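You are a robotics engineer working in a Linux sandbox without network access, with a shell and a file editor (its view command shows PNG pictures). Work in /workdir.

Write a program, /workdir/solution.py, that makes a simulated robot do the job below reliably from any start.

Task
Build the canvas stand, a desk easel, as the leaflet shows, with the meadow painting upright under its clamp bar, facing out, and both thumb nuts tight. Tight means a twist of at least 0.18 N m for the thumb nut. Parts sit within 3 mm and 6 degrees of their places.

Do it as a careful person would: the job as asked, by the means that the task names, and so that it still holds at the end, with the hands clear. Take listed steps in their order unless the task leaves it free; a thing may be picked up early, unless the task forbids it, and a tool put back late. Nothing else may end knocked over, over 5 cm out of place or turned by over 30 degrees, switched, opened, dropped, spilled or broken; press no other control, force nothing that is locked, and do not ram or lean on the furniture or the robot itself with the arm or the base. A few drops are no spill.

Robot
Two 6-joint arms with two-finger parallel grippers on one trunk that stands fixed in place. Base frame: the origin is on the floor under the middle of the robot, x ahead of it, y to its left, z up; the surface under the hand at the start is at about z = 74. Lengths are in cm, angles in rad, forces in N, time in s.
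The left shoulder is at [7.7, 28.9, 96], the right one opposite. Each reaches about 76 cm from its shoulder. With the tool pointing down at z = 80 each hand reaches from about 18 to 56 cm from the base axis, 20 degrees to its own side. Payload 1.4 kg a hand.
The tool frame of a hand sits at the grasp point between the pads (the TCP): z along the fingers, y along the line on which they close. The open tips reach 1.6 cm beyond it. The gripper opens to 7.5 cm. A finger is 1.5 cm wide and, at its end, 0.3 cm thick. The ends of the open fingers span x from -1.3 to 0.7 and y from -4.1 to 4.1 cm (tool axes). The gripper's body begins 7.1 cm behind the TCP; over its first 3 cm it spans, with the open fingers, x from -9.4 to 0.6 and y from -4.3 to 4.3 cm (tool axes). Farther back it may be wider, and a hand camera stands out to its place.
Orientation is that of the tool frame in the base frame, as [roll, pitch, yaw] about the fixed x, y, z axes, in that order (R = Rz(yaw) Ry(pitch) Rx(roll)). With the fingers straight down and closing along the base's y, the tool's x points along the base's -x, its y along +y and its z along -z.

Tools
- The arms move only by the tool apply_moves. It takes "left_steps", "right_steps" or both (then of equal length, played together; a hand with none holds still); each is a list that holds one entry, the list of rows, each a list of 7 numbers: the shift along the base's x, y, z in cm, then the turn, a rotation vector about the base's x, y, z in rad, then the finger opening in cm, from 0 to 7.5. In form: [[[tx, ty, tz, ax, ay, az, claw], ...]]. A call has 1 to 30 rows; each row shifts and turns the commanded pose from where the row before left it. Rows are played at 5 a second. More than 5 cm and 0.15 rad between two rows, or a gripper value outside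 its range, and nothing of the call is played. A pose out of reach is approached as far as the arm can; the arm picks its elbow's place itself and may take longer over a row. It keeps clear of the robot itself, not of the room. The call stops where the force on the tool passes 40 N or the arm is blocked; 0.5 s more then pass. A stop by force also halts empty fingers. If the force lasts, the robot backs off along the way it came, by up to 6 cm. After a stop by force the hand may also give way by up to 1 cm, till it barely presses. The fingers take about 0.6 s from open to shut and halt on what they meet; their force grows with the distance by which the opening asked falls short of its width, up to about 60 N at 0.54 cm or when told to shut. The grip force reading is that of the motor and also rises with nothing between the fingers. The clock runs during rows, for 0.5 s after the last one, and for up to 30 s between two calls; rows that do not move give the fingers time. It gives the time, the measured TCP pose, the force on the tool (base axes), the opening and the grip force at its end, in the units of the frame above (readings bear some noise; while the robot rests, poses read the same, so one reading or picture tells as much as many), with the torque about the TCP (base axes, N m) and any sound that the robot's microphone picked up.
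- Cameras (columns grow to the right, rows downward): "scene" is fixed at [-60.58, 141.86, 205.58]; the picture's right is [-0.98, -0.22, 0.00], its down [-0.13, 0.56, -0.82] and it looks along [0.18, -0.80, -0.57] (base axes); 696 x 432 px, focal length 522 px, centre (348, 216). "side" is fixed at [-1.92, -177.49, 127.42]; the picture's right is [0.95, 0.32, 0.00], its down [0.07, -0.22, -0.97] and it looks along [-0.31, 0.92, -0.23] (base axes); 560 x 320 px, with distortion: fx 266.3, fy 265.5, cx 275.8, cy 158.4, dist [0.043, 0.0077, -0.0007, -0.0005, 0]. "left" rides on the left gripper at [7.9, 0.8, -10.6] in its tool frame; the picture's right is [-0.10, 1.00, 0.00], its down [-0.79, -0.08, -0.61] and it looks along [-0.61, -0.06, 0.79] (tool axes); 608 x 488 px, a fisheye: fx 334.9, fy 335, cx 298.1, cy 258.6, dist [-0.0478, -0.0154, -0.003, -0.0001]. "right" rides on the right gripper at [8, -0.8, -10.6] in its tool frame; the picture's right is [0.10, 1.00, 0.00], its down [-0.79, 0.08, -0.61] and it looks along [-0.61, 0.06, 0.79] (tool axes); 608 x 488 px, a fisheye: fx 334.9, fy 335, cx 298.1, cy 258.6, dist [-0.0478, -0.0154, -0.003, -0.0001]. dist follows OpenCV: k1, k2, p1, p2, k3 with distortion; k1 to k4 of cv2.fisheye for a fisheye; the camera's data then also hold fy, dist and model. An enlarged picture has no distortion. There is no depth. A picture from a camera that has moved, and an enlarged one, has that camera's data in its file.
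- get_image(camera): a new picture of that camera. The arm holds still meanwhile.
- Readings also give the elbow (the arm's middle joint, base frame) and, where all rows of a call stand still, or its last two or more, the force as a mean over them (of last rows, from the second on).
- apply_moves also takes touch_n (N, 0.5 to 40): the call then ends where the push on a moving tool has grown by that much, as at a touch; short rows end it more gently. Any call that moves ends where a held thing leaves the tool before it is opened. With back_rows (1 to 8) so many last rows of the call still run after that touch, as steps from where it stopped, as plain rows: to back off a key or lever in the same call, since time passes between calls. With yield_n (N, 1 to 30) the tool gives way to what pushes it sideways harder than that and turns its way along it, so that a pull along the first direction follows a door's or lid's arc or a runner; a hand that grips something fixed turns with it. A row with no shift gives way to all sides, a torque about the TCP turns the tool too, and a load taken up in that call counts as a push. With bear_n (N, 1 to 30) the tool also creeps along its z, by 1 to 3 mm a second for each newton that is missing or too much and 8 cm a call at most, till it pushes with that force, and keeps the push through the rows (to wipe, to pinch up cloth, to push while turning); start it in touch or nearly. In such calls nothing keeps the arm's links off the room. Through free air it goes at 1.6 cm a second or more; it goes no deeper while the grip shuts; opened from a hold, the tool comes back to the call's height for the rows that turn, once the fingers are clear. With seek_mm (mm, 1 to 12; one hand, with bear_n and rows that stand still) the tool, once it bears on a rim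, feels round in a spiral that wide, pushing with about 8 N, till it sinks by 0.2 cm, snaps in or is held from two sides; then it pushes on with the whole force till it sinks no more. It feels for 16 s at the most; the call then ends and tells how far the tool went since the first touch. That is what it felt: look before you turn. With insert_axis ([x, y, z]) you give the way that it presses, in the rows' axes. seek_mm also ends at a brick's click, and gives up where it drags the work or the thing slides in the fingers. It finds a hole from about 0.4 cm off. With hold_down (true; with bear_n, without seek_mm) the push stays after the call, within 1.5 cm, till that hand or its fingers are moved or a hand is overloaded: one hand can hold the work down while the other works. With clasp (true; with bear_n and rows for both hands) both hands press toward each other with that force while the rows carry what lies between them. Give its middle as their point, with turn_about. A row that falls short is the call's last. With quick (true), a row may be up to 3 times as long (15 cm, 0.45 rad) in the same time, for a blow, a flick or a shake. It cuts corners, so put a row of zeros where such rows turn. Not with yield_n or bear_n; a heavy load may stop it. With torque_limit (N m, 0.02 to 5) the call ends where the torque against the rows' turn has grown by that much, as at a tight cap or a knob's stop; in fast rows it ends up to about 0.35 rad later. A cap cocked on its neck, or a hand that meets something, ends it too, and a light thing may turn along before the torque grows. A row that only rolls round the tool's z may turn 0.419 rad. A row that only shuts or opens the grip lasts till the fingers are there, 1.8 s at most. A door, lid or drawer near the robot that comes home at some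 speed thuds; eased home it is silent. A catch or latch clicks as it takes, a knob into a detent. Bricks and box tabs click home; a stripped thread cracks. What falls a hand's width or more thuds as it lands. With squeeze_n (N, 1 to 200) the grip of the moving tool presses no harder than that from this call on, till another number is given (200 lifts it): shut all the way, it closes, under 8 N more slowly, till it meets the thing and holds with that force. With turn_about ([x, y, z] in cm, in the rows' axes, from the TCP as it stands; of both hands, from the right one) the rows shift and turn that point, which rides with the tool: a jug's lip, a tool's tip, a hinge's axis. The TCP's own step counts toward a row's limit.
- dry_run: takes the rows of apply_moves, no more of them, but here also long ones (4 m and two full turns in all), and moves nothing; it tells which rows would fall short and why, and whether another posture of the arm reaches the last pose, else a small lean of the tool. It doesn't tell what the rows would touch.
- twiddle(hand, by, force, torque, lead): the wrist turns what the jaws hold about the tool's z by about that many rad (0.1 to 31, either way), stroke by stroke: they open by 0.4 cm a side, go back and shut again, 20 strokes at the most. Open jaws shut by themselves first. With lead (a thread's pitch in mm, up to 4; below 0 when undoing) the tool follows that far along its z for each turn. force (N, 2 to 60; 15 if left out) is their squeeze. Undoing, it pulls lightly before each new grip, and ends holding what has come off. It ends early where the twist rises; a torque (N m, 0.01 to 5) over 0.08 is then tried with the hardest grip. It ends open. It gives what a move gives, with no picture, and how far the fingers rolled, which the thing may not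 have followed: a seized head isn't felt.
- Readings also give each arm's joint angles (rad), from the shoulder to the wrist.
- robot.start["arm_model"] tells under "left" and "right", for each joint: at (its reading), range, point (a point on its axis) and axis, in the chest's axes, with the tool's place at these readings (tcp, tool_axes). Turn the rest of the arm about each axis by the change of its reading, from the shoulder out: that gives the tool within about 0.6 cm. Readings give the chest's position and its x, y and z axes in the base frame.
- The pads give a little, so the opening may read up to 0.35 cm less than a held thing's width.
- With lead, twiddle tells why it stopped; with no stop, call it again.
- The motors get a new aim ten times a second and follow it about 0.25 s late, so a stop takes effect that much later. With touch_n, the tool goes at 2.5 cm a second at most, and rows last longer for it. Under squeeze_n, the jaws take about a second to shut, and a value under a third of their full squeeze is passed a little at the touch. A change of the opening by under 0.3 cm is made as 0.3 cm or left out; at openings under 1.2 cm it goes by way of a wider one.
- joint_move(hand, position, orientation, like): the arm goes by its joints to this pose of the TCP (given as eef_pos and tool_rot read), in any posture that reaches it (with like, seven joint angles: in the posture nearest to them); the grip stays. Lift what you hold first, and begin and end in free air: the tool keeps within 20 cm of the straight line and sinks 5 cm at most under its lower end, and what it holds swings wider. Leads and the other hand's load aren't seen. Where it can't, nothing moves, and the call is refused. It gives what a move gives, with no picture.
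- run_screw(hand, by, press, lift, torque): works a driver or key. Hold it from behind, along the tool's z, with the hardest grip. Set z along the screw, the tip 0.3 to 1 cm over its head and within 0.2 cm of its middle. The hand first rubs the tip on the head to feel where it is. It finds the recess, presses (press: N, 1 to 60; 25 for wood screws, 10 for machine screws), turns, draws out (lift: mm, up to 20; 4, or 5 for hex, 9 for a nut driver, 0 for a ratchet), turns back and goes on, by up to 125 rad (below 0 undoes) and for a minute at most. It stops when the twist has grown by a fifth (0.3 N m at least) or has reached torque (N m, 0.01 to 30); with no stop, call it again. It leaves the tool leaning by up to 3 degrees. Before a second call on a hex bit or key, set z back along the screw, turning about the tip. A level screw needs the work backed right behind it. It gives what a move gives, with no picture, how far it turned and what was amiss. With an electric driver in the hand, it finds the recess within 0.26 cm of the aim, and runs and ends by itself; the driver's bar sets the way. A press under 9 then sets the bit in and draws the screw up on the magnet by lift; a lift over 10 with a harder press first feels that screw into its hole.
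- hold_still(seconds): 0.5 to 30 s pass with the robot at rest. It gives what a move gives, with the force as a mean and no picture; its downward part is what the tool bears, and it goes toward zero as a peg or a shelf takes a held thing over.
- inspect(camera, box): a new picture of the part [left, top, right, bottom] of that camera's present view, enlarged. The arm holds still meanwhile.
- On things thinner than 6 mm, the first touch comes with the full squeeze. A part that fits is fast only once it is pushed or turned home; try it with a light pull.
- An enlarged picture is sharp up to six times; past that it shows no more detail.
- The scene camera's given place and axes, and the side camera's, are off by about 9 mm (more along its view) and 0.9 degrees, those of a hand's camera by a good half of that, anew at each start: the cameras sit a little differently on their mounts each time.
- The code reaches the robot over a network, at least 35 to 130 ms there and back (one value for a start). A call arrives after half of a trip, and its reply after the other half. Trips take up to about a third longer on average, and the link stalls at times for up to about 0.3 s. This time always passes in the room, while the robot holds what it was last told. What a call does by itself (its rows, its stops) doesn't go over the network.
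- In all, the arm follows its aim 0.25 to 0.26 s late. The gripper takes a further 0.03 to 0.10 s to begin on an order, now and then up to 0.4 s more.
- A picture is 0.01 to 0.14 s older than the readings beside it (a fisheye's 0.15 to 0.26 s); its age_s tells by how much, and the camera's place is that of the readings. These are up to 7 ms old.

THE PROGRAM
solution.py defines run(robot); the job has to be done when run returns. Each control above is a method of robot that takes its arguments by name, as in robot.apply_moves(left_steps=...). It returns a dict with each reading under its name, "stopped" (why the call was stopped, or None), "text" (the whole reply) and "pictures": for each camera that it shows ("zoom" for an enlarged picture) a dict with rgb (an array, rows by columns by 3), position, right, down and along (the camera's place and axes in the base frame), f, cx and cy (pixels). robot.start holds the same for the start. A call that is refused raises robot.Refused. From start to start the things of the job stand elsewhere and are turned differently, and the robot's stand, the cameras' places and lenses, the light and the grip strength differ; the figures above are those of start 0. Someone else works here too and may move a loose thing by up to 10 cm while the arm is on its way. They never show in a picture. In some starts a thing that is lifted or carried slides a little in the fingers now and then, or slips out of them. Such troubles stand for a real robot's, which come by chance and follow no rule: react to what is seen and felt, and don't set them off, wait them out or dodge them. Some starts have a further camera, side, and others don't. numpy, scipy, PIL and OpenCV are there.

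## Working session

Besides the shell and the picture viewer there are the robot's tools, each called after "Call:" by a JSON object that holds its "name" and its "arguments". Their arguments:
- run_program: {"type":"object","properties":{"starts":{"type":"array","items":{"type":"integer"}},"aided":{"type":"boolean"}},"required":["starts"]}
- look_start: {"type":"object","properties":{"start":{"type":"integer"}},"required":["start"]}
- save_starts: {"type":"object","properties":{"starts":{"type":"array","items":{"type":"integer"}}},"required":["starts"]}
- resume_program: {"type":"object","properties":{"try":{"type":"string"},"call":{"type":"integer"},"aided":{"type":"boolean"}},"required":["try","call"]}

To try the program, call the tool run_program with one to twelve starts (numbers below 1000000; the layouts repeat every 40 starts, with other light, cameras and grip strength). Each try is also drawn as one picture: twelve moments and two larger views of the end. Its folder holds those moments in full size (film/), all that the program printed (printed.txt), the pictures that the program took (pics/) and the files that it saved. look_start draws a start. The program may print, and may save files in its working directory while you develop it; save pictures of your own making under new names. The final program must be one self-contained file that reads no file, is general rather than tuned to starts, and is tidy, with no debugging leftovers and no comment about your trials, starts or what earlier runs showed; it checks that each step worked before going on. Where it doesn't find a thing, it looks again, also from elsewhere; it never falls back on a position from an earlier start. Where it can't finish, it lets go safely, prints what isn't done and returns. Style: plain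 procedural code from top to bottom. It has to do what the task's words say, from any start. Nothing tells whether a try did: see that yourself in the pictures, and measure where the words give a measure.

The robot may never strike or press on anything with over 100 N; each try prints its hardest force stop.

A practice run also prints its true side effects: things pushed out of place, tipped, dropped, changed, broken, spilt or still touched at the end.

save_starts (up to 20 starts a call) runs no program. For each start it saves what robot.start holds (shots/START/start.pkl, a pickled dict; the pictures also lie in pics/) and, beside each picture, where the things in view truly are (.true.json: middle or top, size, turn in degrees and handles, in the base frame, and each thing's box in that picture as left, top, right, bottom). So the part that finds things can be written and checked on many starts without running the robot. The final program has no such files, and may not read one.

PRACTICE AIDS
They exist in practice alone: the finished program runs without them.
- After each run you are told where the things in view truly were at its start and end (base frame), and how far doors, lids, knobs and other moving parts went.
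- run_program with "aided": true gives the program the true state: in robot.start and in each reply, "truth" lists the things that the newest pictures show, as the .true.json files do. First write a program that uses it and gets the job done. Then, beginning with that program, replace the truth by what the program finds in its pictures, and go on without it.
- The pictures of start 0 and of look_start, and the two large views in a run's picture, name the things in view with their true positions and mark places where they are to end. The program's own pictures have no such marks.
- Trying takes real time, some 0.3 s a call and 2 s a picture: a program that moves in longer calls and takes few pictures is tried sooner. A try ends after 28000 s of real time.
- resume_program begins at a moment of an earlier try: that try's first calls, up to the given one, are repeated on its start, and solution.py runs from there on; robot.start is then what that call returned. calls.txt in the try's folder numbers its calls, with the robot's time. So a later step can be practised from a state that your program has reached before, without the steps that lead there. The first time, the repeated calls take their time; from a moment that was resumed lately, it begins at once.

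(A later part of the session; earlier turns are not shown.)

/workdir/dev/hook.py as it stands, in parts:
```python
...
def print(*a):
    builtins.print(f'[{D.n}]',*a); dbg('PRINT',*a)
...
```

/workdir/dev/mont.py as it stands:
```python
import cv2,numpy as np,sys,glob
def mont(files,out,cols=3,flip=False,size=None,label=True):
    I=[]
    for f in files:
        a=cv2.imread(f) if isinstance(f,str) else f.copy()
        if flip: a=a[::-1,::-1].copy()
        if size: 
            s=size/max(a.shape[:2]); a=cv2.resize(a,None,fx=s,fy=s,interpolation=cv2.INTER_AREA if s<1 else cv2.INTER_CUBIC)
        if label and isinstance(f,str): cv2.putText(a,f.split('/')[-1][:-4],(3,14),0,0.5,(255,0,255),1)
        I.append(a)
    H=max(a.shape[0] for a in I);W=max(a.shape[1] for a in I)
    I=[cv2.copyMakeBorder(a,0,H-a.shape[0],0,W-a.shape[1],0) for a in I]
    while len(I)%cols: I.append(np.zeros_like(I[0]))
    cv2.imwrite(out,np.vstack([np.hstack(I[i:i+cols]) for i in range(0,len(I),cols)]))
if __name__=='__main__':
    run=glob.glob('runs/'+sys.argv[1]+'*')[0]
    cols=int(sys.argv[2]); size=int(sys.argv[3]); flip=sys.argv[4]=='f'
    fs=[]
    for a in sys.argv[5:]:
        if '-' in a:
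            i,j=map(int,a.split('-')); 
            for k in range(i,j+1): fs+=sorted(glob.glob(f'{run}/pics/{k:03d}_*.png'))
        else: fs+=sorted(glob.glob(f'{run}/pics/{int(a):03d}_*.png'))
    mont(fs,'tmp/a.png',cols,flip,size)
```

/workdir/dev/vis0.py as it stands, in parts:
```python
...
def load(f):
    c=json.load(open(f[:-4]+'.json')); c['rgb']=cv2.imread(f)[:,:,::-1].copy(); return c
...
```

```bash
cd /workdir; cat src/8b_mount.py src/8c_screw.py src/9_main.py
```

```text
# ------------------------------------------------------------------------------------ putting it together

ROCKING = shifted(spread((0.006, 0.009, 0.02), (0.04, 0.02, 0.02)), inv(PIVOT))
SEARCH = [(0, 0), (0, 0), (0, 0.12), (0, -0.12), (0.12, 0), (-0.12, 0), (0, 0), (0.1, 0.2), (-0.1, -0.2)]
LOWEST = {"painting": -0.05, "cup": -0.1, "nut": THREAD - 0.3}  # aims for the parts that are not pressed home


def at_rest(name, lift=0.0):
    """The parent, pose and covariance of a part that has been left on the stand."""
    if name in UPRIGHTS:
        return "base", where("base") @ LEANING @ inv(RISE) @ SEATS[name][0], ROCKING
    return "base", where("base") @ SEATS[name][0] @ at(z=lift), spread(0.01, (0.15, 0.12, 0.05))


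def mounted(name):
    return name in S.things and S.things[name].parent == "base"


def confirm(name, lift=0.0):
    """Look from several sides whether a part is on its seat; if it is not, it counts as lost."""
    put(name, *at_rest(name, lift))
    for _ in range(4):
        pic = view(middle_of(name))
        if pic and pic.shares.get(name, 0) > GOOD:
            return True
    forget(name)
    return False


def watch_stand(hand):
    """Look at the stand after it may have been shifted."""
    loosen("base", table_spread(where("base"), 0.04, 0.4))
    look(hand)


def seat_now(name, lift=0.0):
    """Where a part has to be at some height over its seat, going by the stand as it really is."""
    base, seat = where("base"), SEATS[name][0] @ at(z=lift)
    height = (inv(RISE) @ seat)[2, 3] + SOCKET_DEPTH
    if name in BARS:
        left, right = (where(upright) @ at(z=height) for upright in UPRIGHTS)
        T = aimed((left + right)[:3, 3] / 2, (base @ seat)[:3, 2], (right - left)[:3, 3])
        return T @ at(z=(inv(T) @ base @ seat)[2, 3])
    if KINDS[name] == "nut":
        return where(name.replace("nut", "upright")) @ at(z=height)
    return base @ seat


def joints_of(name):
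    """The points of a part, in its own axes, that have to meet the stand."""
    return np.array([[-6.0, 0, 0], [6, 0, 0]]) if name in BARS + ("painting",) else np.zeros((1, 3))


def height_of(name):
    return (inv(seat_now(name)) @ where(name))[2, 3]


def misfit(name):
    """How far each joint of a part is off its way to the seat (x, y) and above the seat (z)."""
    height = height_of(name)
    return placed(inv(seat_now(name, height)) @ where(name), joints_of(name)) - joints_of(name) + height * Z


def post_watcher(name, lifts):
    """Put the free hand's camera where it sees the joints from another side than the working hand's."""
    hand = holder(name)
    watcher, poses = OTHER[hand], np.array([seat_now(name, lift) for lift in lifts])
    points = placed(poses[0], (joints_of(name)[:, None] + [[0, 0, -0.8], [0, 0, -0.1], [0, 0, 0.5]]).reshape(-1, 3))
    busy = reach(hand, tool_for(name, poses))[0]
    set_claw(watcher, 7.5)
    postures, eyes, scores = viewpoints(watcher, points, (17, 34), (-0.1, 0.8), np.vstack([busy, true_joints(hand)]))
    sights = eyes - points.mean(0)
    own = (tool_for(name, poses[0]) @ S.arm[hand].mount)[:3, 3] - points.mean(0)
    across = length(np.cross(unit(sights), unit(own))) * length(np.cross(unit(sights), poses[0][:3, 2]))
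    return go_to_best(watcher, postures, scores * (0.4 + across) / np.sqrt(length(sights)))


def watch(name, watched, closely=False, touched=False):
    """Look at a held part and the stand, with the watcher too if it is posted."""
    hand = holder(name)
    loosen(name, slack(name) / (16 if touched else 200))
    if touched:
        S.P[SLOT["base"], SLOT["base"]] += table_spread(where("base"), 0.01, 0.1)
        for part in children("base"):
            put(part, *at_rest(part))
    if watched:
        look(OTHER[hand])
    look(hand)
    for point in placed(where(name), joints_of(name)) if watched and closely else ():
        look(OTHER[hand], point, 4.5)


def tool_over_seat(name, lift, aside=(0, 0)):
    """The tool pose that holds a part at a height over its seat."""
    T = seat_now(name, lift) @ at(*aside)
    if len(form_of(name).twins) > 2:
        T = aimed(T[:3, 3], T[:3, 2], where(name)[:3, 0])
    return tool_for(name, T)


def line_up(name, gate, aside, within):
    """Creep down to just over a gate, correcting on the way; the joints stick and slip, so it takes some goes."""
    hand = holder(name)
    for lift in gate + np.array([0.7, 0.55, 0.45, 0.35, 0.3, 0.25, 0.25]):
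        off = misfit(name) - (*aside, 0)
        dbg('   line_up',off.ravel())
        if length(off[:, :2]).max() < within and off[:, 2].max() < gate + 0.65:
            return
        lift = min(lift, max(off[:, 2].mean() - 0.1, gate + 0.15))
        straight(hand, between(where(hand), tool_over_seat(name, lift, aside), 0.8), 0.3)


def sink(name, lowest, aside):
    """Lower a held part toward a height over its seat until something holds it up; then ease the push.
    Sideways errors are trimmed only while nothing guides the part, so that no force builds up."""
    hand, level, gates, resistance = holder(name), height_of(name), SEATS[name][1], 0
    aim, axis, free = where(hand), seat_now(name)[:3, 2], np.array(S.reply[hand + "_ft_force"])
    while level > lowest:
        if height_of(name) > gates[0] - 0.1 or name == "painting":
            aim = between(aim, tool_for(name, where(name) @ at(z=level - height_of(name))), 0.6)
        ahead = max([gate for gate in gates if gate < level + 0.7] + [0])
        stride = np.clip(level - ahead - 0.35, 0.4, np.interp(resistance, (0.35, 0.7), (3, 0.4)))
        level, start = max(level - stride, lowest), aim
        aim = tool_over_seat(name, level, aside)
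        if straight(hand, aim, 0.15 * stride + 0.05, start, touch_n=14):
            return
        lag, push = height_of(name) - level, dot(S.reply[hand + "_ft_force"] - free, axis)
        dbg('   sink',round(level,2),'lag',round(lag,2),'push',round(push,1),misfit(name).ravel(),S.reply[hand + "_ft_force"])
        resistance = lag + 0.08 * push
        if resistance > 0.95:
            break
    straight(hand, between(aim, where(hand), 0.8), start=aim)


def present(name):
    """Fetch a part and hold it above its seat."""
    def use(hand, grips):
        return seat_cost(hand, name, where("base"), layout(name), grips)

    fetch(name, use)
    hand = holder(name)
    retwin(name, inv(form_of(name).twins[use(hand, present_grip(name)).argmin()]))
    for part in children("base"):
        put(part, *at_rest(part))
    travel(hand, reach(hand, tool_for(name, where("base") @ SEATS[name][0] @ seat_path(name)[-1]))[0])
    look(hand)


def insert(name):
    """Lower a part that is held above the stand onto its seat, trying again a little aside where it catches."""
    hand, gates, tight = holder(name), SEATS[name][1], name in ("head rail", *NUTS)
    watched = name != "cup" and post_watcher(name, [gates[0] + 0.4, gates[0] + 3, gates[0] / 2, 0])
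    checkpoint('posted')
    if watched:
        look(OTHER[hand])
    gate, tried = gates[0], []
    while len(tried) < 18 and tried.count(gate) < len(SEARCH):
        aside = SEARCH[tried.count(gate)] if gate else (0, 0)
        if gate:
            glide(hand, tool_over_seat(name, gate + 1.1, aside), 0.3, tries=1)
            watch(name, watched, tight or bool(tried), bool(tried))
            line_up(name, gate, aside, 0.08 if tight else 0.14)
        else:
            glide(hand, tool_over_seat(name, height_of(name) + 0.2), 0.2, tries=1)
        tried.append(gate)
        sink(name, LOWEST.get(KINDS[name], -0.5), aside)
        watch(name, watched, name == "head rail", True)
        off = misfit(name)
        dbg('   after sink',off.ravel())
        if off[:, 2].max() < (0.95 if name in NUTS else 0.4) and abs(off[0, 0]) < (0.18 if name == "painting" else 0.6):
            return
        gate = max([gate for gate in gates if abs(gate - off[:, 2].max()) < 0.5 or name == "painting"] + [0])
        gate = gates[0] if off[:, 2].max() > gates[0] or length(off[:, :2]).max() > 0.8 else gate
    raise Trouble(f"the {name} does not go onto its place")


def draw_off(name):
    """Take a held part back up the way it came."""
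    hand, rise = holder(name), max(SEATS[name][1][0] + 2 - misfit(name)[:, 2].min(), 0)
    glide(hand, at(*rise * seat_now(name)[:3, 2]) @ where(hand), 0.3, tries=1)


def mount(name):
    """Put a part on its seat and see that it stays there."""
    present(name)
    try:
        insert(name)
    except Trouble:
        if holder(name):
            draw_off(name)
            raise
        back_out()
        if confirm(name, THREAD * (name in NUTS)):
            return
        raise
    lift = THREAD * (name in NUTS)
    if let_go(name, *at_rest(name, lift)).shares.get(name, 0) < GOOD and not confirm(name, lift):
        raise Trouble(f"the {name} did not stay on its place")


# ------------------------------------------------------------------------------------ the thumb nuts

NUT_GRIP = at(z=1.1 + PAD[2]) @ turn(0, PI)
NUT_WIDTH = 2.6
LEAD = 0.1 / (2 * PI)  # how far a nut sinks for each rad
TIGHT = 0.3  # N m as read at the wrist; the task's 0.18 with room for the joints' friction


def round_nut(hand, name, angles):
    """Tool poses with the fingers round a nut, at angles about its stud."""
    place = where(name)[:3, 3]
    return aimed(place, seat_now(name)[:3, 2], S.arm[hand].root[:3, 3] - place) @ turn(2, angles) @ NUT_GRIP


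def stroke_range(hand, name):
    """First and last angle of the longest stroke that a hand can give a nut."""
    angles = np.arange(2.2, -2.25, -0.1)
    poses = round_nut(hand, name, angles)
    stations = np.stack([poses @ at(z=height_of(name)), poses, poses @ at(z=-2.5)])
    free = np.isfinite(path_cost(hand, stations, NUT_WIDTH + PLAY, layout(name, "head rail", *UPRIGHTS), 0.5))
    runs = np.split(angles, np.nonzero(~free)[0])
    longest = max(runs, key=len)[1:]
    return longest[[0, -1]] if len(longest) > 6 else np.zeros(2)


def swing(hand, name, angle, pace, **options):
    """Turn the hand about a nut's stud to an angle; turning clockwise, it takes the nut down the thread."""
    x = (inv(round_nut(hand, name, 0.0) @ inv(NUT_GRIP)) @ where(hand))[:2, 0]
    now = np.arctan2(x[1], x[0])
    angles = np.linspace(now, angle, int(abs(angle - now) / 0.1) + 2)
    drop = np.clip(LEAD * (now - angles), 0, max(height_of(name), 0))
    joints = reach(hand, round_nut(hand, name, angles) @ at(z=drop))[0]
    joints += np.linspace(1, 0, len(joints))[:, None] * (true_joints(hand) - joints[0])
    S.things[name].pose = S.things[name].pose @ at(z=-drop[-1])
    return follow(hand, joints[1:], pace, **options)


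def tighten(hand, name, first):
    """Turn a nut on in small steps until the twist is high enough.  Returns the twist, or 0 if it stays loose."""
    twists = [0.0] * 5
    for angle in first - 0.05 * np.arange(1, 12):
        swing(hand, name, angle, 0.3)
        twists.append(dot(np.array(S.reply[hand + "_wrist_torque"]), seat_now(name)[:3, 2]))
        if np.mean(twists[-2:]) > TIGHT or np.mean(twists[-5:]) > 0.85 * TIGHT:
            return max(twists)
    return 0


def screw(name):
    """Run a nut down its stud with a light grip, stroke by stroke, and tighten it with a firm one."""
    hand = max(HANDS, key=lambda hand: np.ptp(stroke_range(hand, name)))
    (first, last), firm = stroke_range(hand, name), False
    if first == last:
        raise Trouble(f"the {name} cannot be turned where it is")
    set_claw(hand, NUT_WIDTH + PLAY)
    travel(OTHER[hand], HOME[OTHER[hand]])
    travel(hand, reach(hand, round_nut(hand, name, first) @ at(z=-2.5))[0])
    for stroke in range(70):
        if stroke % 4 == 0 or firm:
            loosen(name, spread(0.01, (0.06, 0.06, 0.1)))
            look(hand)
        if apart(where(hand), round_nut(hand, name, first))[0] > 0.16:
            glide(hand, round_nut(hand, name, first), 0.3, tries=2)
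        set_claw(hand, 0, 200 if firm else 12)
        if abs(S.arm[hand].opening - NUT_WIDTH) > 0.4:
            break
        twist = tighten(hand, name, first) if firm else 0
        firm = not firm and (swing(hand, name, last, 2, quick=True, torque_limit=0.15) or height_of(name) < 0.02)
        set_claw(hand, NUT_WIDTH + PLAY)
        if twist:
            glide(hand, where(hand) @ at(z=-3), tries=1)
            watch_stand(hand)
            if height_of(name) > 0.4:
                raise Trouble(f"the {name} binds above the head rail")
            print(f"The {name} is tightened to about {twist:.2f} N m.")
            return
        swing(hand, name, first, 2.5, quick=True)
    set_claw(hand, NUT_WIDTH + PLAY)
    glide(hand, where(hand) @ at(z=-3), tries=1)
    confirm(name, height_of(name))
    raise Trouble(f"the {name} does not get tight")


# ------------------------------------------------------------------------------------ the job

def begin(robot):
    start = robot.start
    S.robot, S.random, S.things, S.arm, S.last_seen = robot, np.random.default_rng(0), {}, {}, {}
    S.x, S.P = np.zeros(STATE), np.diag(np.r_[ARM_SPREAD, ARM_SPREAD, np.zeros(STATE - 72)] ** 2)
    S.floor = np.stack(grid(np.arange(MAP_CELLS[0]) + 10.0, np.arange(MAP_CELLS[1]) - 75.0, [TABLE_Z]), -1)
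    S.handled, S.site, S.setbacks = set(), None, 0
    S.grey_votes = np.zeros(len(S.floor))
    for hand in HANDS:
        lens, joints = start["pictures"][hand], read_joints(start, hand)
        root = at(*start["chest position"]) @ at(6, 30 * SIDE[hand])
        mount = inv(arm_frames(root, joints)[-1]) @ aimed(lens["position"], lens["along"], lens["right"])
        S.arm[hand] = SimpleNamespace(root=root, mount=mount, joints=joints, grey=None, claw=7.5, hold=0.0)
    note(start)


def back_out():
    """Draw both hands away from whatever they are close to."""
    for hand in HANDS:
        if travel_gap(hand, true_joints(hand)[None], layout())[0] < 1.5:
            ways = np.array([backed(where(hand), 4), at(z=4) @ where(hand), where(hand) @ at(z=-4)])
            joints, room = reach(hand, ways)
            with suppress(Trouble):
                straight(hand, ways[np.argmax(travel_gap(hand, joints, layout()) - 9 * (room < 0))], 0.3)


def persist(step, *arguments):
    """Do a step; after a setback back out and do it anew."""
    for S.setbacks in range(7):
        try:
            return step(*arguments)
        except Trouble as trouble:
            print(f"Setback: {trouble}.")
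            back_out()
    raise Trouble("there were too many setbacks")


def build(name):
    find("base")
    if not mounted(name):
        mount(name)
    if name in NUTS:
        screw(name)


def set_aside(name):
    """Leave a part that is still held on the table."""
    hand = holder(name)
    if hand:
        cost, *plan = plan_move(name, {hand: present_grip(name)}, {hand: 0 for hand in HANDS})
        if not plan:
            raise Trouble(f"no place was found for the {name}")
        put_down(name, plan[2])


def run(robot):
    begin(robot)
    done = []
    try:
        survey()
        persist(place_base)
        for name in SEATS:
            persist(build, name)
            done.append(name)
    except (Trouble, robot.Refused) as trouble:
        print(f"Giving up: {trouble}.")
    for step, *arguments in [(set_aside, name) for name in SEATS] + [(travel, hand, HOME[hand]) for hand in HANDS]:
        with suppress(Trouble, robot.Refused):
            persist(step, *arguments)
    missing = [name for name in SEATS if name not in done]
    print("Not done: " + ", ".join(missing) + "." if missing else "The stand is built.")
```

```bash
cd /workdir; cat dev/lg.sh; cat dev/hook.py dev/trace.py | head -150; cat dev/ov.py; cat dev/tools.py
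```

```text
#!/bin/bash
# lg.sh RUN [from] [to] [width]
awk -v a=${2:-0} -v b=${3:-99999} '{ if (match($0,/^\[ *[0-9]+/)) n=substr($0,2,RLENGTH-1)+0; if (n>=a && n<=b) print }' /workdir/runs/$1*/dbg.txt | grep -v -e CHECKP -e glide -e claw -e absorb -e ' find ' -e next_move -e '< take' -e fetch -e present -e let_go -e '> post_w' -e '< put_down' -e '< hand_over' -e discover | cut -c1-${4:-150}


# =============================== DEV HOOK (never in the final program)
import pickle, time, os, copy, traceback, builtins
np.set_printoptions(precision=2, suppress=True, linewidth=200)
D = SimpleNamespace(n=0, log=[], truth=None, t0=time.time(), clock=0, pics=0)
TN={'easel base':'base','easel upright':'upright','easel ledge':'ledge','back rail':'back rail','clamp bar':'clamp bar','head rail':'head rail','thumb nut':'nut','small brush cup':'cup','poppy meadow painting':'painting','canvas rest':'rest','leaflet':'leaflet'}
_f=open('dbg.txt','w')
def dbg(*a):
    builtins.print(f'[{D.n:4d} {D.clock:6.1f}]',*a,file=_f,flush=True)
def print(*a):
    builtins.print(f'[{D.n}]',*a); dbg('PRINT',*a)
class Proxy:
    def __init__(s,r): s.r=r; s.start=r.start; s.Refused=r.Refused
    def __getattr__(s,name):
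        f=getattr(s.r,name)
        def call(**kw):
            rep=f(**kw); D.n+=1
            D.clock=rep.get('clock',D.clock)
            if rep.get('truth') is not None: D.truth=rep['truth']
            D.log.append((D.n,name,kw,{k:v for k,v in rep.items() if k!='pictures'}))
            if rep.get('stopped'): dbg('STOPPED',name,rep['stopped'])
            return rep
        return call
def snapshot():
    return copy.deepcopy({k:v for k,v in vars(S).items() if k not in('robot',)})
def overlay(pic,scale=1.5):
    im=cv2.resize(pic.lens['rgb'][:,:,::-1],None,fx=scale,fy=scale,interpolation=cv2.INTER_CUBIC)
    sol=scenery(S.x) if S.things else None
    for n in list(S.things):
        e=find_edges(pic,n,S.x,2,sol)
        if e is None: continue
        u=project(pic.lens,placed(relative_chain(pic,n,S.x)[0],e.points))
        good=(np.abs(e.offset)<1.3)*e.weight*np.clip(e.agree/0.15,0,1)/np.where(e.rim,1,.4)
        for p,g,r in zip((u+.5)*scale-.5,good,e.rim):
            cv2.circle(im,(int(p[0]*16),int(p[1]*16)),int(13*scale**.5),((255,0,255) if r else (255,255,0)) if g>.5 else (0,0,255),-1,cv2.LINE_AA,4)
    return im[::-1,::-1].copy()
def box_centre(n):
    p=placed(where(n),form_of(n).skin); return (p.min(0)+p.max(0))/2
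def compare(names=None):
    if not D.truth: return ''
    th=D.truth['things'] if isinstance(D.truth,dict) else D.truth
    out=[]
    for n in (names or S.things):
        c=[t for t in th if TN.get(t['name'])==KINDS[n] and 'centre' in t]
        if c and n in S.things:
            d=min((middle_of(n)-np.array(t['centre']) for t in c),key=length)
            out.append(f'{n}:({d[0]:.1f},{d[1]:.1f},{d[2]:.1f})')
    return ' '.join(out)
_absorb=absorb
def absorb(pic,*a,**k):
    t=time.time()
    os.makedirs('st',exist_ok=True)
    pickle.dump((pic.hand,pic.lens,{k_:v for k_,v in snapshot().items() if k_ not in('floor','grey_votes','reply')},a,k),open(f'st/{D.n:04d}.pkl','wb'))
    before={n:relative_chain(pic,n,S.x)[0] for n in S.things}
    sh=_absorb(pic,*a,**k)
    mv={n:length((relative_chain(pic,n,S.x)[0]@at(*form_of(n).middle)-before[n]@at(*form_of(n).middle))[:3,3]) for n in sh if n in S.things}
    dbg('absorb',pic.hand,'zoom' if pic.lens.get('model')!='fisheye' else '',' '.join(f'{n}={v:.2f}'+(f'/{mv[n]:.2f}' if n in mv else '') for n,v in sh.items()),f'{time.time()-t:.1f}s')
    os.makedirs('ov',exist_ok=True); cv2.imwrite(f'ov/{D.n:04d}.jpg',overlay(pic),[1,85])
    return sh
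_discover=discover
def discover(pic,name,*a,**k):
    r=_discover(pic,name,*a,**k); dbg('  discover',name,np.array(r),compare([name]) if name in S.things else '')
    if name in S.things: cv2.imwrite(f'ov/{D.n:04d}.jpg',overlay(pic),[1,85])
    return r
def checkpoint(tag):
    dbg('CHECKPOINT',tag,compare()); pickle.dump(snapshot(),open(f'ck_{D.n}.pkl','wb'))
def traced(name,ck=False):
    f=globals().get(name)
    if f is None: return
    def g(*a,**k):
        t=time.time(); args=' '.join(str(v) for v in a if isinstance(v,(str,int,float)))
        if ck: checkpoint(name+' '+args)
        dbg('>',name,args)
        try: r=f(*a,**k)
        except Trouble as e:
            dbg('<',name,args,'TROUBLE',e); raise
        dbg('<',name,args,r if isinstance(r,(str,float,bool,int)) else '',f'{time.time()-t:.1f}s'); return r
    globals()[name]=g
_begin=begin
def begin(robot):
    if RESUME:
        vars(S).update(pickle.load(open(f'/workdir/runs/{RESUME[0]}/ck_{RESUME[1]}.pkl','rb'))); D.n=RESUME[1]
        robot.start=pickle.load(open(f'/workdir/runs/{RESUME[0]}/start.pkl','rb')); S.robot=robot
    else: _begin(robot)
    pickle.dump(robot.start,open('start.pkl','wb'))
_run=run
def run(robot):
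    try: _run(Proxy(robot))
    except Exception:
        dbg(traceback.format_exc()); raise
    finally:
        checkpoint('end'); pickle.dump(D.log,open('log.pkl','wb')); builtins.print('calls',D.n,'clock',D.clock,'real',round(time.time()-D.t0))
RESUME=None
for _n in ('survey','place_base','clear_site','present','take','hand_over','put_down','mount','drag','screw'): traced(_n,True)
for _n in ('choose_site','fetch','find','view','post_watcher','next_move','let_go','confirm','tighten'): traced(_n)
_glide=glide
def glide(hand,goal,*a,**k):
    n=D.n; r=_glide(hand,goal,*a,**k); e=step_of(inv(goal)@where(hand))
    dbg(f'  glide {hand} calls {D.n-n} err',(where(hand)-goal)[:3,3],np.degrees(e[:3]),'F',S.reply[hand+'_ft_force']); return r
_set_claw=set_claw
def set_claw(hand,o,*a):
    _set_claw(hand,o,*a); dbg(f'  claw {hand} {o:.2f} ->',S.arm[hand].opening,S.reply[hand+'_grasp_force'])
import sys,glob; sys.path.insert(0,'/workdir/dev')
from mont import mont
run=sorted(glob.glob('/workdir/runs/'+sys.argv[1]+'*'))[0]
fs=[]
al=sorted(glob.glob(run+'/ov/*.jpg'))
for a in sys.argv[4:]:
    i,j=(map(int,a.split('-')) if '-' in a else (int(a),int(a)))
    fs+=[f for f in al if i<=int(f[-8:-4])<=j]
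mont(fs,'/workdir/tmp/a.png',int(sys.argv[2]),False,int(sys.argv[3]))
import sys,pickle,time,os
sys.path.insert(0,'/workdir/tmp'); sys.path.insert(0,'/workdir/dev')
import prog as G
from prog import *
from truth import things
from mont import mont
np.set_printoptions(precision=3,suppress=True,linewidth=200)
TN={'easel base':'base','easel upright':'upright','easel ledge':'ledge','back rail':'back rail','clamp bar':'clamp bar','head rail':'head rail','thumb nut':'nut','small brush cup':'cup','poppy meadow painting':'painting','canvas rest':'rest','leaflet':'leaflet'}
def true_pose(t):
    k=TN[t['name']]; f=SHAPES[k]; c=t['centre']; R=turn(2,np.radians(t['yaw']))
    if k=='leaflet': return at(c[0],c[1],74)@R
    if k=='painting': return at(c[0],c[1],74.8)@R
    if k=='upright': return at(c[0],c[1],74.6)@R@turn(0,-PI/2)@at(z=-11.55)
    return at(c[0],c[1],0)@R@f.lies[0]
def truth_poses(s):
    out={}
    for t in things(s):
        k=TN[t['name']]; n=k if k in KINDS else (k+' 1' if k+' 1' not in out else k+' 2')
        out[n]=true_pose(t)
    return out
def load_start(s):
    return SimpleNamespace(start=pickle.load(open(f'/workdir/shots/{s}/start.pkl','rb')))
def overlay(pic,names=None,scale=1,x=None,flip=True):
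    x=S.x if x is None else x
    im=cv2.resize(pic.lens['rgb'][:,:,::-1],None,fx=scale,fy=scale,interpolation=cv2.INTER_CUBIC)
    sol=scenery(x) if S.things else None
    for n in (names or list(S.things)):
        e=find_edges(pic,n,x,2,sol)
        if e is None: continue
        u=project(pic.lens,placed(relative_chain(pic,n,x)[0],e.points))
        good=(np.abs(e.offset)<1.3)*e.weight*np.clip(e.agree/0.15,0,1)/np.where(e.rim,1,.4)
        for p,g,r in zip((u+.5)*scale-.5,good,e.rim):
            cv2.circle(im,(int(p[0]*16),int(p[1]*16)),int(13*scale**.5),((255,0,255) if r else (255,255,0)) if g>.5 else (0,0,255),-1,cv2.LINE_AA,4)
    return im[::-1,::-1].copy() if flip else im
import glob
def run_dir(r): return sorted(glob.glob('/workdir/runs/'+r+'*'))[0]
def load_st(r,n):
    h,lens,st,a,k=pickle.load(open(f'{run_dir(r)}/st/{n:04d}.pkl','rb'))
    vars(S).update(st); return prepare(h,lens)
def load_ck(r,n):
    vars(S).update(pickle.load(open(f'{run_dir(r)}/ck_{n}.pkl','rb')))
    S.robot=SimpleNamespace(start=pickle.load(open(f'{run_dir(r)}/start.pkl','rb')))
def st_list(r): return [int(f[-8:-4]) for f in sorted(glob.glob(run_dir(r)+'/st/*.pkl'))]
def fmt(sh): return ' '.join(f'{n}={v:.2f}' for n,v in sh.items())
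def plan_view(title='',k=5):
    im=np.full((int(95*k),int(130*k),3),235,np.uint8)
    px=lambda p:np.stack([(65-p[...,1])*k,(95-p[...,0])*k],-1).astype(np.int32)
    for h in (30,-30):
        for r in (50,60,70): cv2.circle(im,tuple(px(np.array([6,h])).tolist()),r*k,(200,200,200),1)
    cv2.rectangle(im,tuple(px(np.array([17,43])).tolist()),tuple(px(np.array([0,-43])).tolist()),(80,80,80),-1)
    if getattr(S,'site',None) is not None: cv2.polylines(im,[cv2.convexHull(px(placed(S.site,form_of('base').skin)))],True,(0,0,255),1)
    for n in S.things:
        f=form_of(n); c={'leaflet':(255,255,255),'clamp bar':(60,140,60),'ledge':(40,60,120),'head rail':(40,60,120),'painting':(200,150,50),'cup':(180,180,180),'nut':(0,190,220)}.get(KINDS[n],(110,170,210))
        for T,h in zip(where(n)@f.poses,f.half):
            hull=cv2.convexHull(px(placed(T,np.stack(grid(*[(-a,a) for a in h]),-1)))); cv2.fillConvexPoly(im,hull,c); cv2.polylines(im,[hull],True,(0,0,0),1)
    cv2.putText(im,str(title),(5,20),0,0.7,(0,0,0),2); return im
```

```bash
cd /workdir; ls runs/024_start1 | head -30; tail -30 runs/024_start1/printed.txt | cut -c1-200
```

```text
calls.txt
ck_0.pkl
ck_100.pkl
ck_119.pkl
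ck_140.pkl
ck_150.pkl
ck_169.pkl
ck_189.pkl
ck_205.pkl
ck_220.pkl
ck_235.pkl
ck_250.pkl
ck_265.pkl
ck_280.pkl
ck_297.pkl
ck_32.pkl
ck_41.pkl
ck_49.pkl
ck_58.pkl
ck_67.pkl
ck_79.pkl
ck_88.pkl
dbg.txt
film
film.png
log.pkl
ov
pics
printed.txt
solution.py
[204] Setback: the fingers did not close on the ledge.
[219] Setback: the fingers did not close on the ledge.
[234] Setback: the fingers did not close on the ledge.
[249] Setback: the fingers did not close on the ledge.
[264] Setback: the fingers did not close on the ledge.
[279] Setback: the fingers did not close on the ledge.
[294] Setback: the fingers did not close on the ledge.
[295] Giving up: there were too many setbacks.
[297] Not done: ledge, back rail, painting, clamp bar, head rail, nut 1, nut 2, cup.
calls 297 clock 448.3 real 502
```

```bash
cd /workdir; sed -i 's#/workdir/runs/$1\*/dbg.txt#$(ls -d /workdir/runs/$1* | head -1)/dbg.txt#' dev/lg.sh; awk '{ if (match($0,/^\[ *[0-9]+/)) n=substr($0,2,RLENGTH-1)+0; if (n>=186 && n<=222) print }' runs/024_start1/dbg.txt | cut -c1-220; python3 dev/ov.py 024_start1 3 600 189-219
```

```text
[ 186  331.3] absorb right  leaflet=0.90/0.16 base=0.76/0.12 upright 1=0.92/0.08 painting=0.88/0.08 rest=0.79/0.09 upright 2=0.77/0.05 ledge=0.81/0.09 nut 2=0.84/0.10 0.2s
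[ 186  331.3]    after sink [ 0.06 -0.06 -0.02]
[ 186  331.3] > let_go upright 2 base
[ 187  334.1]   claw right 2.59 -> 2.61 0.1
[ 188  336.4]   glide right calls 1 err [ 0.05  0.28 -0.14] [-0.75 -0.19  0.04] F [0.1, -0.5, -1.9]
[ 189  336.4] absorb right  leaflet=0.90/0.19 base=0.71/0.14 upright 1=0.81/0.13 upright 2=0.77/0.13 painting=0.91/0.15 rest=0.71/0.16 ledge=0.88/0.11 nut 2=0.77/0.12 0.2s
[ 189  336.4] < let_go upright 2 base  4.4s
[ 189  336.4] < mount upright 2  96.5s
[ 189  336.4] > find base
[ 189  336.4] < find base  0.0s
[ 189  336.4] CHECKPOINT mount ledge leaflet:(-0.3,-1.1,-0.1) base:(0.9,-0.4,0.1) painting:(0.6,-0.8,-0.1) rest:(0.6,-0.9,-0.0) clamp bar:(0.6,-0.4,-0.0) upright 1:(0.9,-0.4,-0.1) upright 2:(1.2,-0.3,-0.1) back rail:(0.7
[ 189  336.4] > mount ledge
[ 189  336.4] CHECKPOINT present ledge leaflet:(-0.3,-1.1,-0.1) base:(0.9,-0.4,0.1) painting:(0.6,-0.8,-0.1) rest:(0.6,-0.9,-0.0) clamp bar:(0.6,-0.4,-0.0) upright 1:(0.9,-0.4,-0.1) upright 2:(1.2,-0.3,-0.1) back rail:(0
[ 189  336.4] > present ledge
[ 189  336.4] > fetch ledge
[ 189  336.4] > find ledge
[ 189  336.4] < find ledge  0.0s
[ 189  336.4] > next_move ledge
[ 189  336.4] < next_move ledge  0.4s
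[ 189  336.4] CHECKPOINT take right ledge leaflet:(-0.3,-1.1,-0.1) base:(0.9,-0.4,0.1) painting:(0.6,-0.8,-0.1) rest:(0.6,-0.9,-0.0) clamp bar:(0.6,-0.4,-0.0) upright 1:(0.9,-0.4,-0.1) upright 2:(1.2,-0.3,-0.1) back rail
[ 189  336.4] > take right ledge
[ 190  338.4]   claw right 7.00 -> 7.0 0.0
[ 193  347.6] absorb right  cup=0.48/0.48 ledge=0.72/0.34 nut 2=0.81/0.34 0.1s
[ 196  350.2]   glide right calls 3 err [ 0.52 -1.51  4.17] [2.02 0.56 0.58] F [-2.0, -3.8, 0.2]
[ 197  350.2] absorb right  cup=0.46/0.04 ledge=0.72/0.04 nut 2=0.81/0.04 0.1s
[ 200  352.9]   glide right calls 3 err [ 0.5  -1.79  4.69] [1.99 0.77 0.59] F [-1.0, -2.8, 0.2]
[ 201  354.1]   claw right 0.00 -> 0.0 39.9
[ 202  355.2]   claw right 7.00 -> 7.0 0.0
[ 203  356.0]   glide right calls 1 err [ 0.51 -0.22 -0.05] [1.36 0.43 0.41] F [-0.7, -2.9, 1.2]
[ 204  356.0] absorb right  cup=0.49/0.28 nut 2=0.81/0.19 ledge=0.71/0.20 0.3s
[ 204  356.0] < take right ledge TROUBLE the fingers did not close on the ledge
[ 204  356.0] < fetch ledge TROUBLE the fingers did not close on the ledge
[ 204  356.0] < present ledge TROUBLE the fingers did not close on the ledge
[ 204  356.0] < mount ledge TROUBLE the fingers did not close on the ledge
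[ 204  356.0] PRINT Setback: the fingers did not close on the ledge.
[ 205  359.1] > find base
[ 205  359.1] < find base  0.0s
[ 205  359.1] CHECKPOINT mount ledge base:(0.9,-0.4,0.1) painting:(0.7,-0.8,-0.1) clamp bar:(0.6,-0.4,-0.0) upright 1:(0.9,-0.4,-0.1) upright 2:(1.2,-0.3,-0.1) back rail:(0.7,-0.2,0.0) head rail:(0.4,-0.5,-0.0) cup:(1.9,
[ 205  359.1] > mount ledge
[ 205  359.1] CHECKPOINT present ledge base:(0.9,-0.4,0.1) painting:(0.7,-0.8,-0.1) clamp bar:(0.6,-0.4,-0.0) upright 1:(0.9,-0.4,-0.1) upright 2:(1.2,-0.3,-0.1) back rail:(0.7,-0.2,0.0) head rail:(0.4,-0.5,-0.0) cup:(1.
[ 205  359.1] > present ledge
[ 205  359.1] > fetch ledge
[ 205  359.1] > find ledge
[ 205  359.1] < find ledge  0.0s
[ 205  359.1] > next_move ledge
[ 205  359.1] < next_move ledge  0.4s
[ 205  359.1] CHECKPOINT take right ledge base:(0.9,-0.4,0.1) painting:(0.7,-0.8,-0.1) clamp bar:(0.6,-0.4,-0.0) upright 1:(0.9,-0.4,-0.1) upright 2:(1.2,-0.3,-0.1) back rail:(0.7,-0.2,0.0) head rail:(0.4,-0.5,-0.0) cup:
[ 205  359.1] > take right ledge
[ 206  360.3]   claw right 7.00 -> 7.0 0.1
[ 208  361.1] absorb right  cup=0.60/0.56 ledge=0.70/0.39 nut 2=0.81/0.40 0.2s
[ 211  363.6]   glide right calls 3 err [ 0.08 -1.29  5.22] [ 0.77 -0.04  0.04] F [-0.1, 0.3, 0.1]
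[ 212  363.6] absorb right  cup=0.54/0.05 ledge=0.74/0.07 nut 2=0.78/0.06 0.1s
[ 215  366.2]   glide right calls 3 err [ 0.08 -1.5   5.93] [ 0.79 -0.02  0.  ] F [0.5, -0.2, 1.0]
[ 216  367.4]   claw right 0.00 -> 0.0 40.3
[ 217  368.5]   claw right 7.00 -> 7.0 0.1
[ 218  369.2]   glide right calls 1 err [ 0.04 -0.09  0.95] [0.24 0.1  0.16] F [0.3, 0.6, 0.0]
[ 219  369.2] absorb right  cup=0.54/0.22 nut 2=0.81/0.15 ledge=0.73/0.15 0.4s
[ 219  369.2] < take right ledge TROUBLE the fingers did not close on the ledge
[ 219  369.2] < fetch ledge TROUBLE the fingers did not close on the ledge
[ 219  369.2] < present ledge TROUBLE the fingers did not close on the ledge
[ 219  369.2] < mount ledge TROUBLE the fingers did not close on the ledge
[ 219  369.2] PRINT Setback: the fingers did not close on the ledge.
[ 220  372.3] > find base
[ 220  372.3] < find base  0.0s
[ 220  372.3] CHECKPOINT mount ledge base:(0.9,-0.4,0.1) painting:(0.7,-0.8,-0.1) clamp bar:(0.6,-0.4,-0.0) upright 1:(0.9,-0.4,-0.1) upright 2:(1.2,-0.3,-0.1) back rail:(0.7,-0.2,0.0) head rail:(0.4,-0.5,-0.0) cup:(1.9,
[ 220  372.3] > mount ledge
[ 220  372.3] CHECKPOINT present ledge base:(0.9,-0.4,0.1) painting:(0.7,-0.8,-0.1) clamp bar:(0.6,-0.4,-0.0) upright 1:(0.9,-0.4,-0.1) upright 2:(1.2,-0.3,-0.1) back rail:(0.7,-0.2,0.0) head rail:(0.4,-0.5,-0.0) cup:(1.
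[ 220  372.3] > present ledge
[ 220  372.3] > fetch ledge
[ 220  372.3] > find ledge
[ 220  372.3] < find ledge  0.0s
[ 220  372.3] > next_move ledge
[ 220  372.3] < next_move ledge  0.4s
[ 220  372.3] CHECKPOINT take right ledge base:(0.9,-0.4,0.1) painting:(0.7,-0.8,-0.1) clamp bar:(0.6,-0.4,-0.0) upright 1:(0.9,-0.4,-0.1) upright 2:(1.2,-0.3,-0.1) back rail:(0.7,-0.2,0.0) head rail:(0.4,-0.5,-0.0) cup:
[ 220  372.3] > take right ledge
[ 221  373.5]   claw right 7.00 -> 7.0 0.0
```

View /workdir/tmp/a.png

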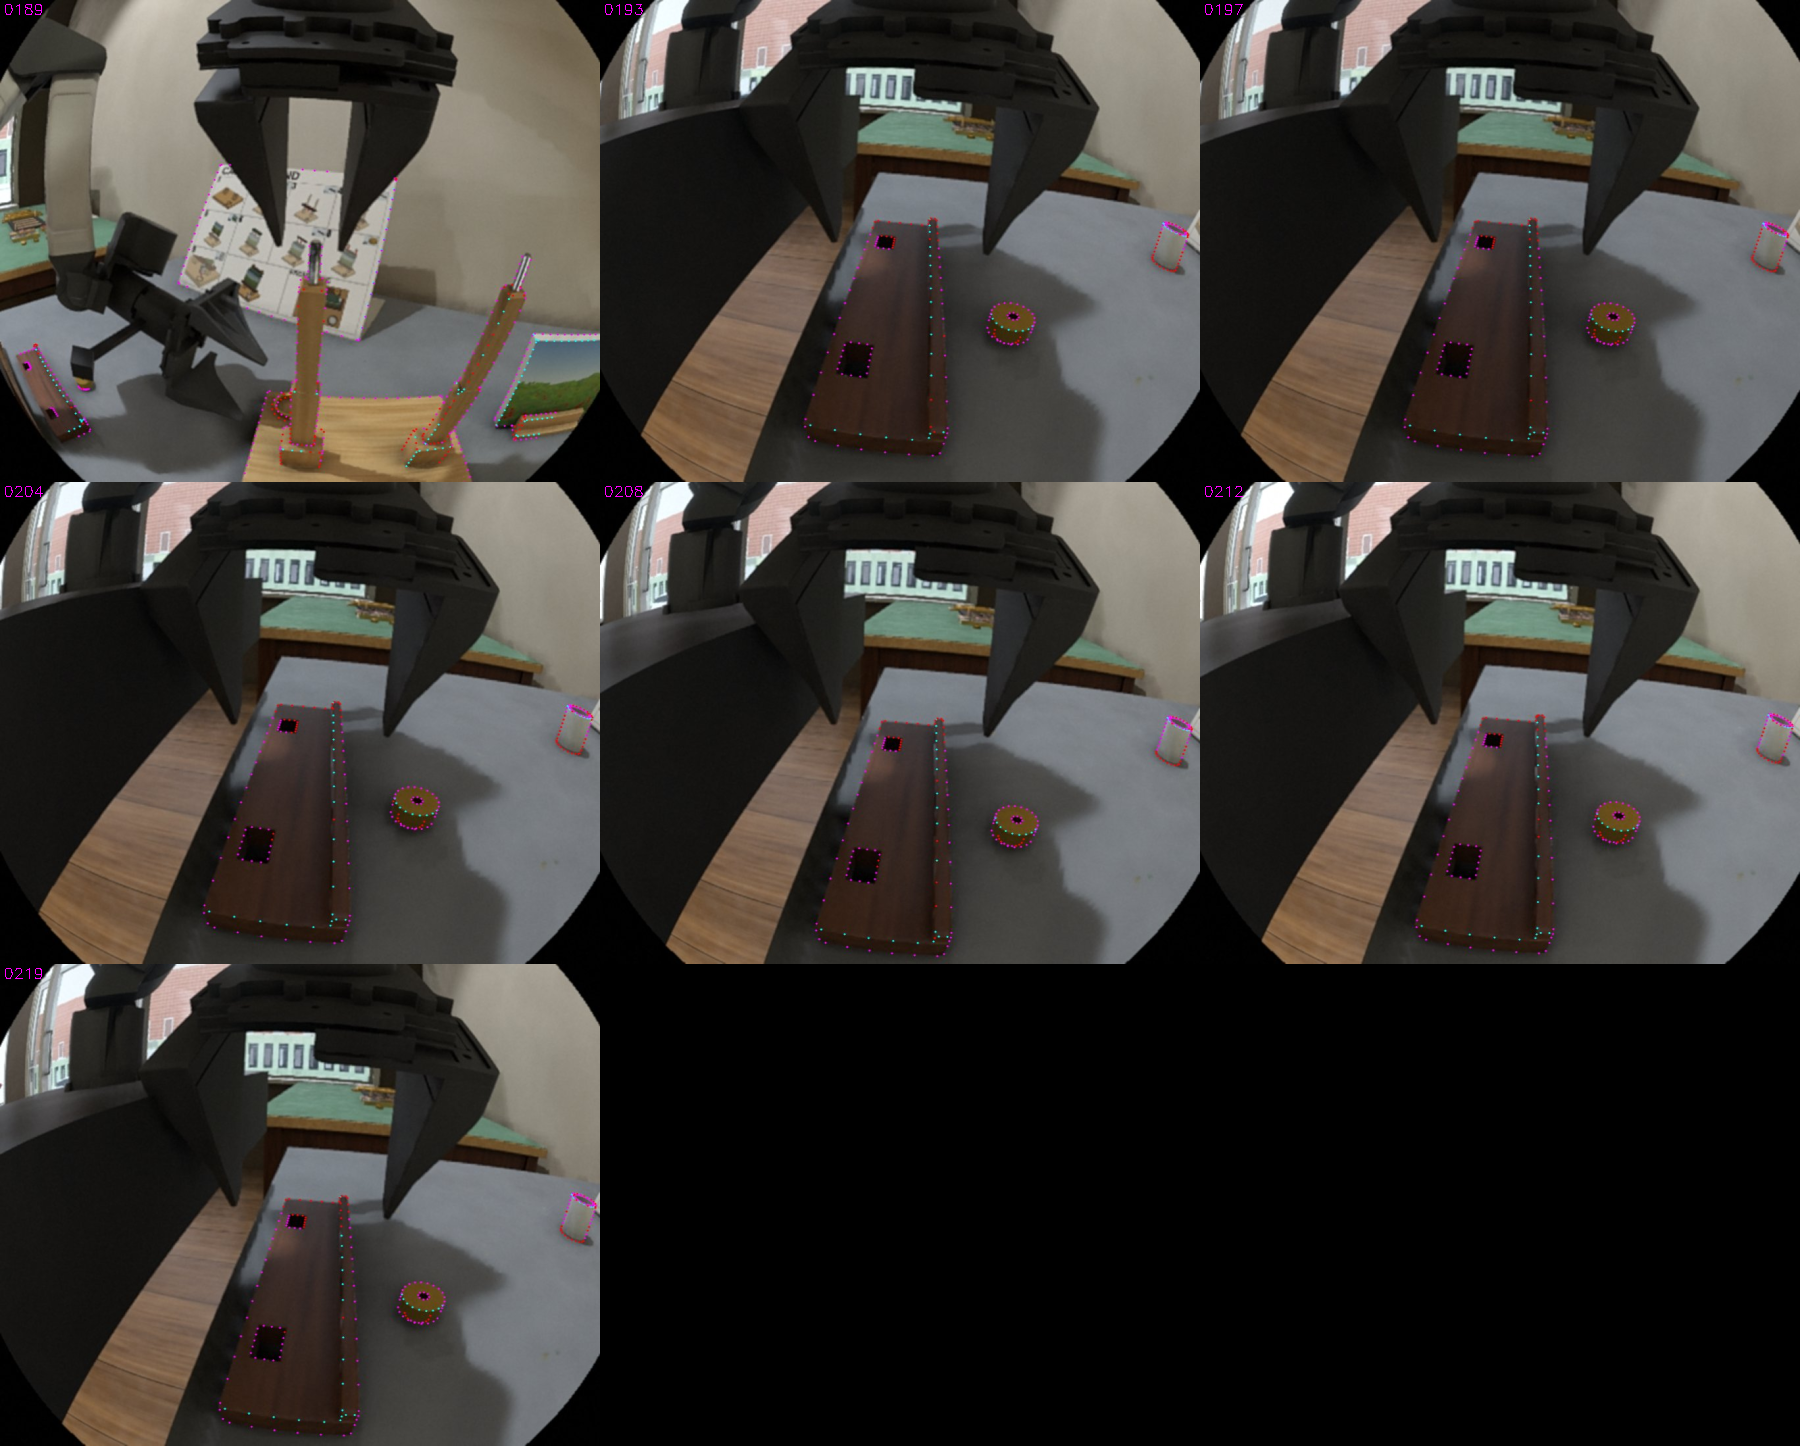

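```bash
cd /workdir; python3 - <<'E'
import pickle
L=pickle.load(open('runs/024_start1/log.pkl','rb'))
for n,name,kw,rep in L:
    if n in (192,194,195,209): print(n,name,rep.get('stopped'),'\n',rep['text'][:900],'\n')
import glob,collections,re
c=collections.Counter()
for f in glob.glob('runs/02[2-4]*/log.pkl'):
    for n,name,kw,rep in pickle.load(open(f,'rb')):
        t=rep['text']
        first=t.split('\n')[0]
        k=re.sub(r'[-\d.]+','#',first)[:260]
        c[k]+=1
for k,v in c.most_common(30): print(v,k)
E
```

```text
192 apply_moves None 
 clock: 347.6
left_eef_pos: [20.31, 39.37, 105.0]
left_tool_rot: [3.12, 0.436, -2.603]
left_ft_force: [-0.4, 0.9, 1.0]
left_wrist_torque: [0.02, 0.0, 0.03]
left_grip_width: 7.49
left_grasp_force: 0.0
left_joint angles: [-0.564, -0.562, 0.0, 1.953, 1.314, 1.581, -0.023]
left_elbow: [-4.21, 23.5, 118.3]
right_eef_pos: [22.56, 23.25, 81.8]
right_tool_rot: [-3.112, 0.515, -1.6]
right_ft_force: [-2.2, -4.7, 0.3]
right_wrist_torque: [-0.02, -0.02, -0.03]
right_grip_width: 7.0
right_grasp_force: 0.0
right_joint angles: [1.257, 0.951, 0.0, 1.119, 0.567, 1.461, -0.25]
right_elbow: [13.3, -7.7, 111.3]
right hand out of reach, approached as far as the arm can: row 16 (row 16: the arm would meet the robot's body; short by 0.9 cm and 0.017 rad)
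right joints allow a turn about the tool's z of: [2.269, -0.175]
chest position: [-0.0, 0.02, 96.01]
chest axes: [[1.0, 0.0, 0.0], [0.0, 1.0, 0.0], [0.0, 0.0,  

194 apply_moves None 
 clock: 348.7
left_eef_pos: [20.31, 39.37, 105.0]
left_tool_rot: [3.12, 0.436, -2.603]
left_ft_force: [0.1, 0.3, 0.3]
left_wrist_torque: [-0.02, -0.02, 0.01]
left_grip_width: 7.49
left_grasp_force: 0.0
left_joint angles: [-0.564, -0.562, 0.0, 1.953, 1.314, 1.581, -0.023]
left_elbow: [-4.21, 23.5, 118.3]
right_eef_pos: [22.57, 23.25, 81.8]
right_tool_rot: [-3.112, 0.515, -1.6]
right_ft_force: [-0.8, -3.6, 0.6]
right_wrist_torque: [-0.05, 0.0, -0.01]
right_grip_width: 7.0
right_grasp_force: 0.1
right_joint angles: [1.257, 0.951, 0.0, 1.119, 0.567, 1.461, -0.25]
right_elbow: [13.3, -7.7, 111.3]
right hand out of reach, approached as far as the arm can: row 1 (row 1: the arm would meet the robot's body; short by 1.5 cm and 0.017 rad)
right joints allow a turn about the tool's z of: [2.269, -0.175]
chest position: [-0.0, 0.02, 96.01]
chest axes: [[1.0, 0.0, 0.0], [0.0, 1.0, 0.0], [0.0, 0.0, 1. 

195 apply_moves None 
 clock: 349.4
left_eef_pos: [20.31, 39.37, 105.0]
left_tool_rot: [3.12, 0.436, -2.603]
left_ft_force: [0.9, 0.0, -0.4]
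left_wrist_torque: [0.01, -0.04, 0.02]
left_grip_width: 7.49
left_grasp_force: 0.1
left_joint angles: [-0.564, -0.562, 0.0, 1.953, 1.314, 1.581, -0.023]
left_elbow: [-4.21, 23.5, 118.3]
right_eef_pos: [22.57, 23.26, 81.8]
right_tool_rot: [-3.112, 0.515, -1.6]
right_ft_force: [-1.6, -3.0, 0.3]
right_wrist_torque: [-0.01, -0.01, -0.03]
right_grip_width: 7.0
right_grasp_force: 0.0
right_joint angles: [1.257, 0.951, 0.0, 1.117, 0.567, 1.461, -0.25]
right_elbow: [13.3, -7.7, 111.3]
right hand out of reach, approached as far as the arm can: row 1 (row 1: the arm would meet the robot's body; short by 1.5 cm and 0.017 rad)
right joints allow a turn about the tool's z of: [2.269, -0.175]
chest position: [-0.0, 0.02, 96.01]
chest axes: [[1.0, 0.0, 0.0], [0.0, 1.0, 0.0], [0.0, 0.0,  

209 apply_moves None 
 clock: 362.1
left_eef_pos: [20.3, 39.37, 105.0]
left_tool_rot: [3.12, 0.436, -2.603]
left_ft_force: [-0.3, 0.0, -0.3]
left_wrist_torque: [-0.01, 0.0, 0.02]
left_grip_width: 7.49
left_grasp_force: 0.1
left_joint angles: [-0.564, -0.564, 0.0, 1.953, 1.314, 1.581, -0.023]
left_elbow: [-4.21, 23.5, 118.3]
right_eef_pos: [22.01, 23.55, 82.8]
right_tool_rot: [-3.129, 0.527, -1.588]
right_ft_force: [0.7, -0.1, 1.9]
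right_wrist_torque: [-0.06, -0.01, -0.06]
right_grip_width: 7.0
right_grasp_force: 0.1
right_joint angles: [1.26, 0.937, 0.0, 1.107, 0.586, 1.436, -0.255]
right_elbow: [13.1, -7.81, 111.59]
right hand out of reach, approached as far as the arm can: row 1 (row 1: the arm would meet the robot's body; short by 0.4 cm and 0.0 rad)
right joints allow a turn about the tool's z of: [2.269, 0.0]
chest position: [-0.0, 0.02, 96.01]
chest axes: [[1.0, 0.0, 0.0], [0.0, 1.0, 0.0], [0.0, 0.0, 1.0 

4429 clock: #
1513 taken
61 # times; it has an f, cx and cy of its own
```

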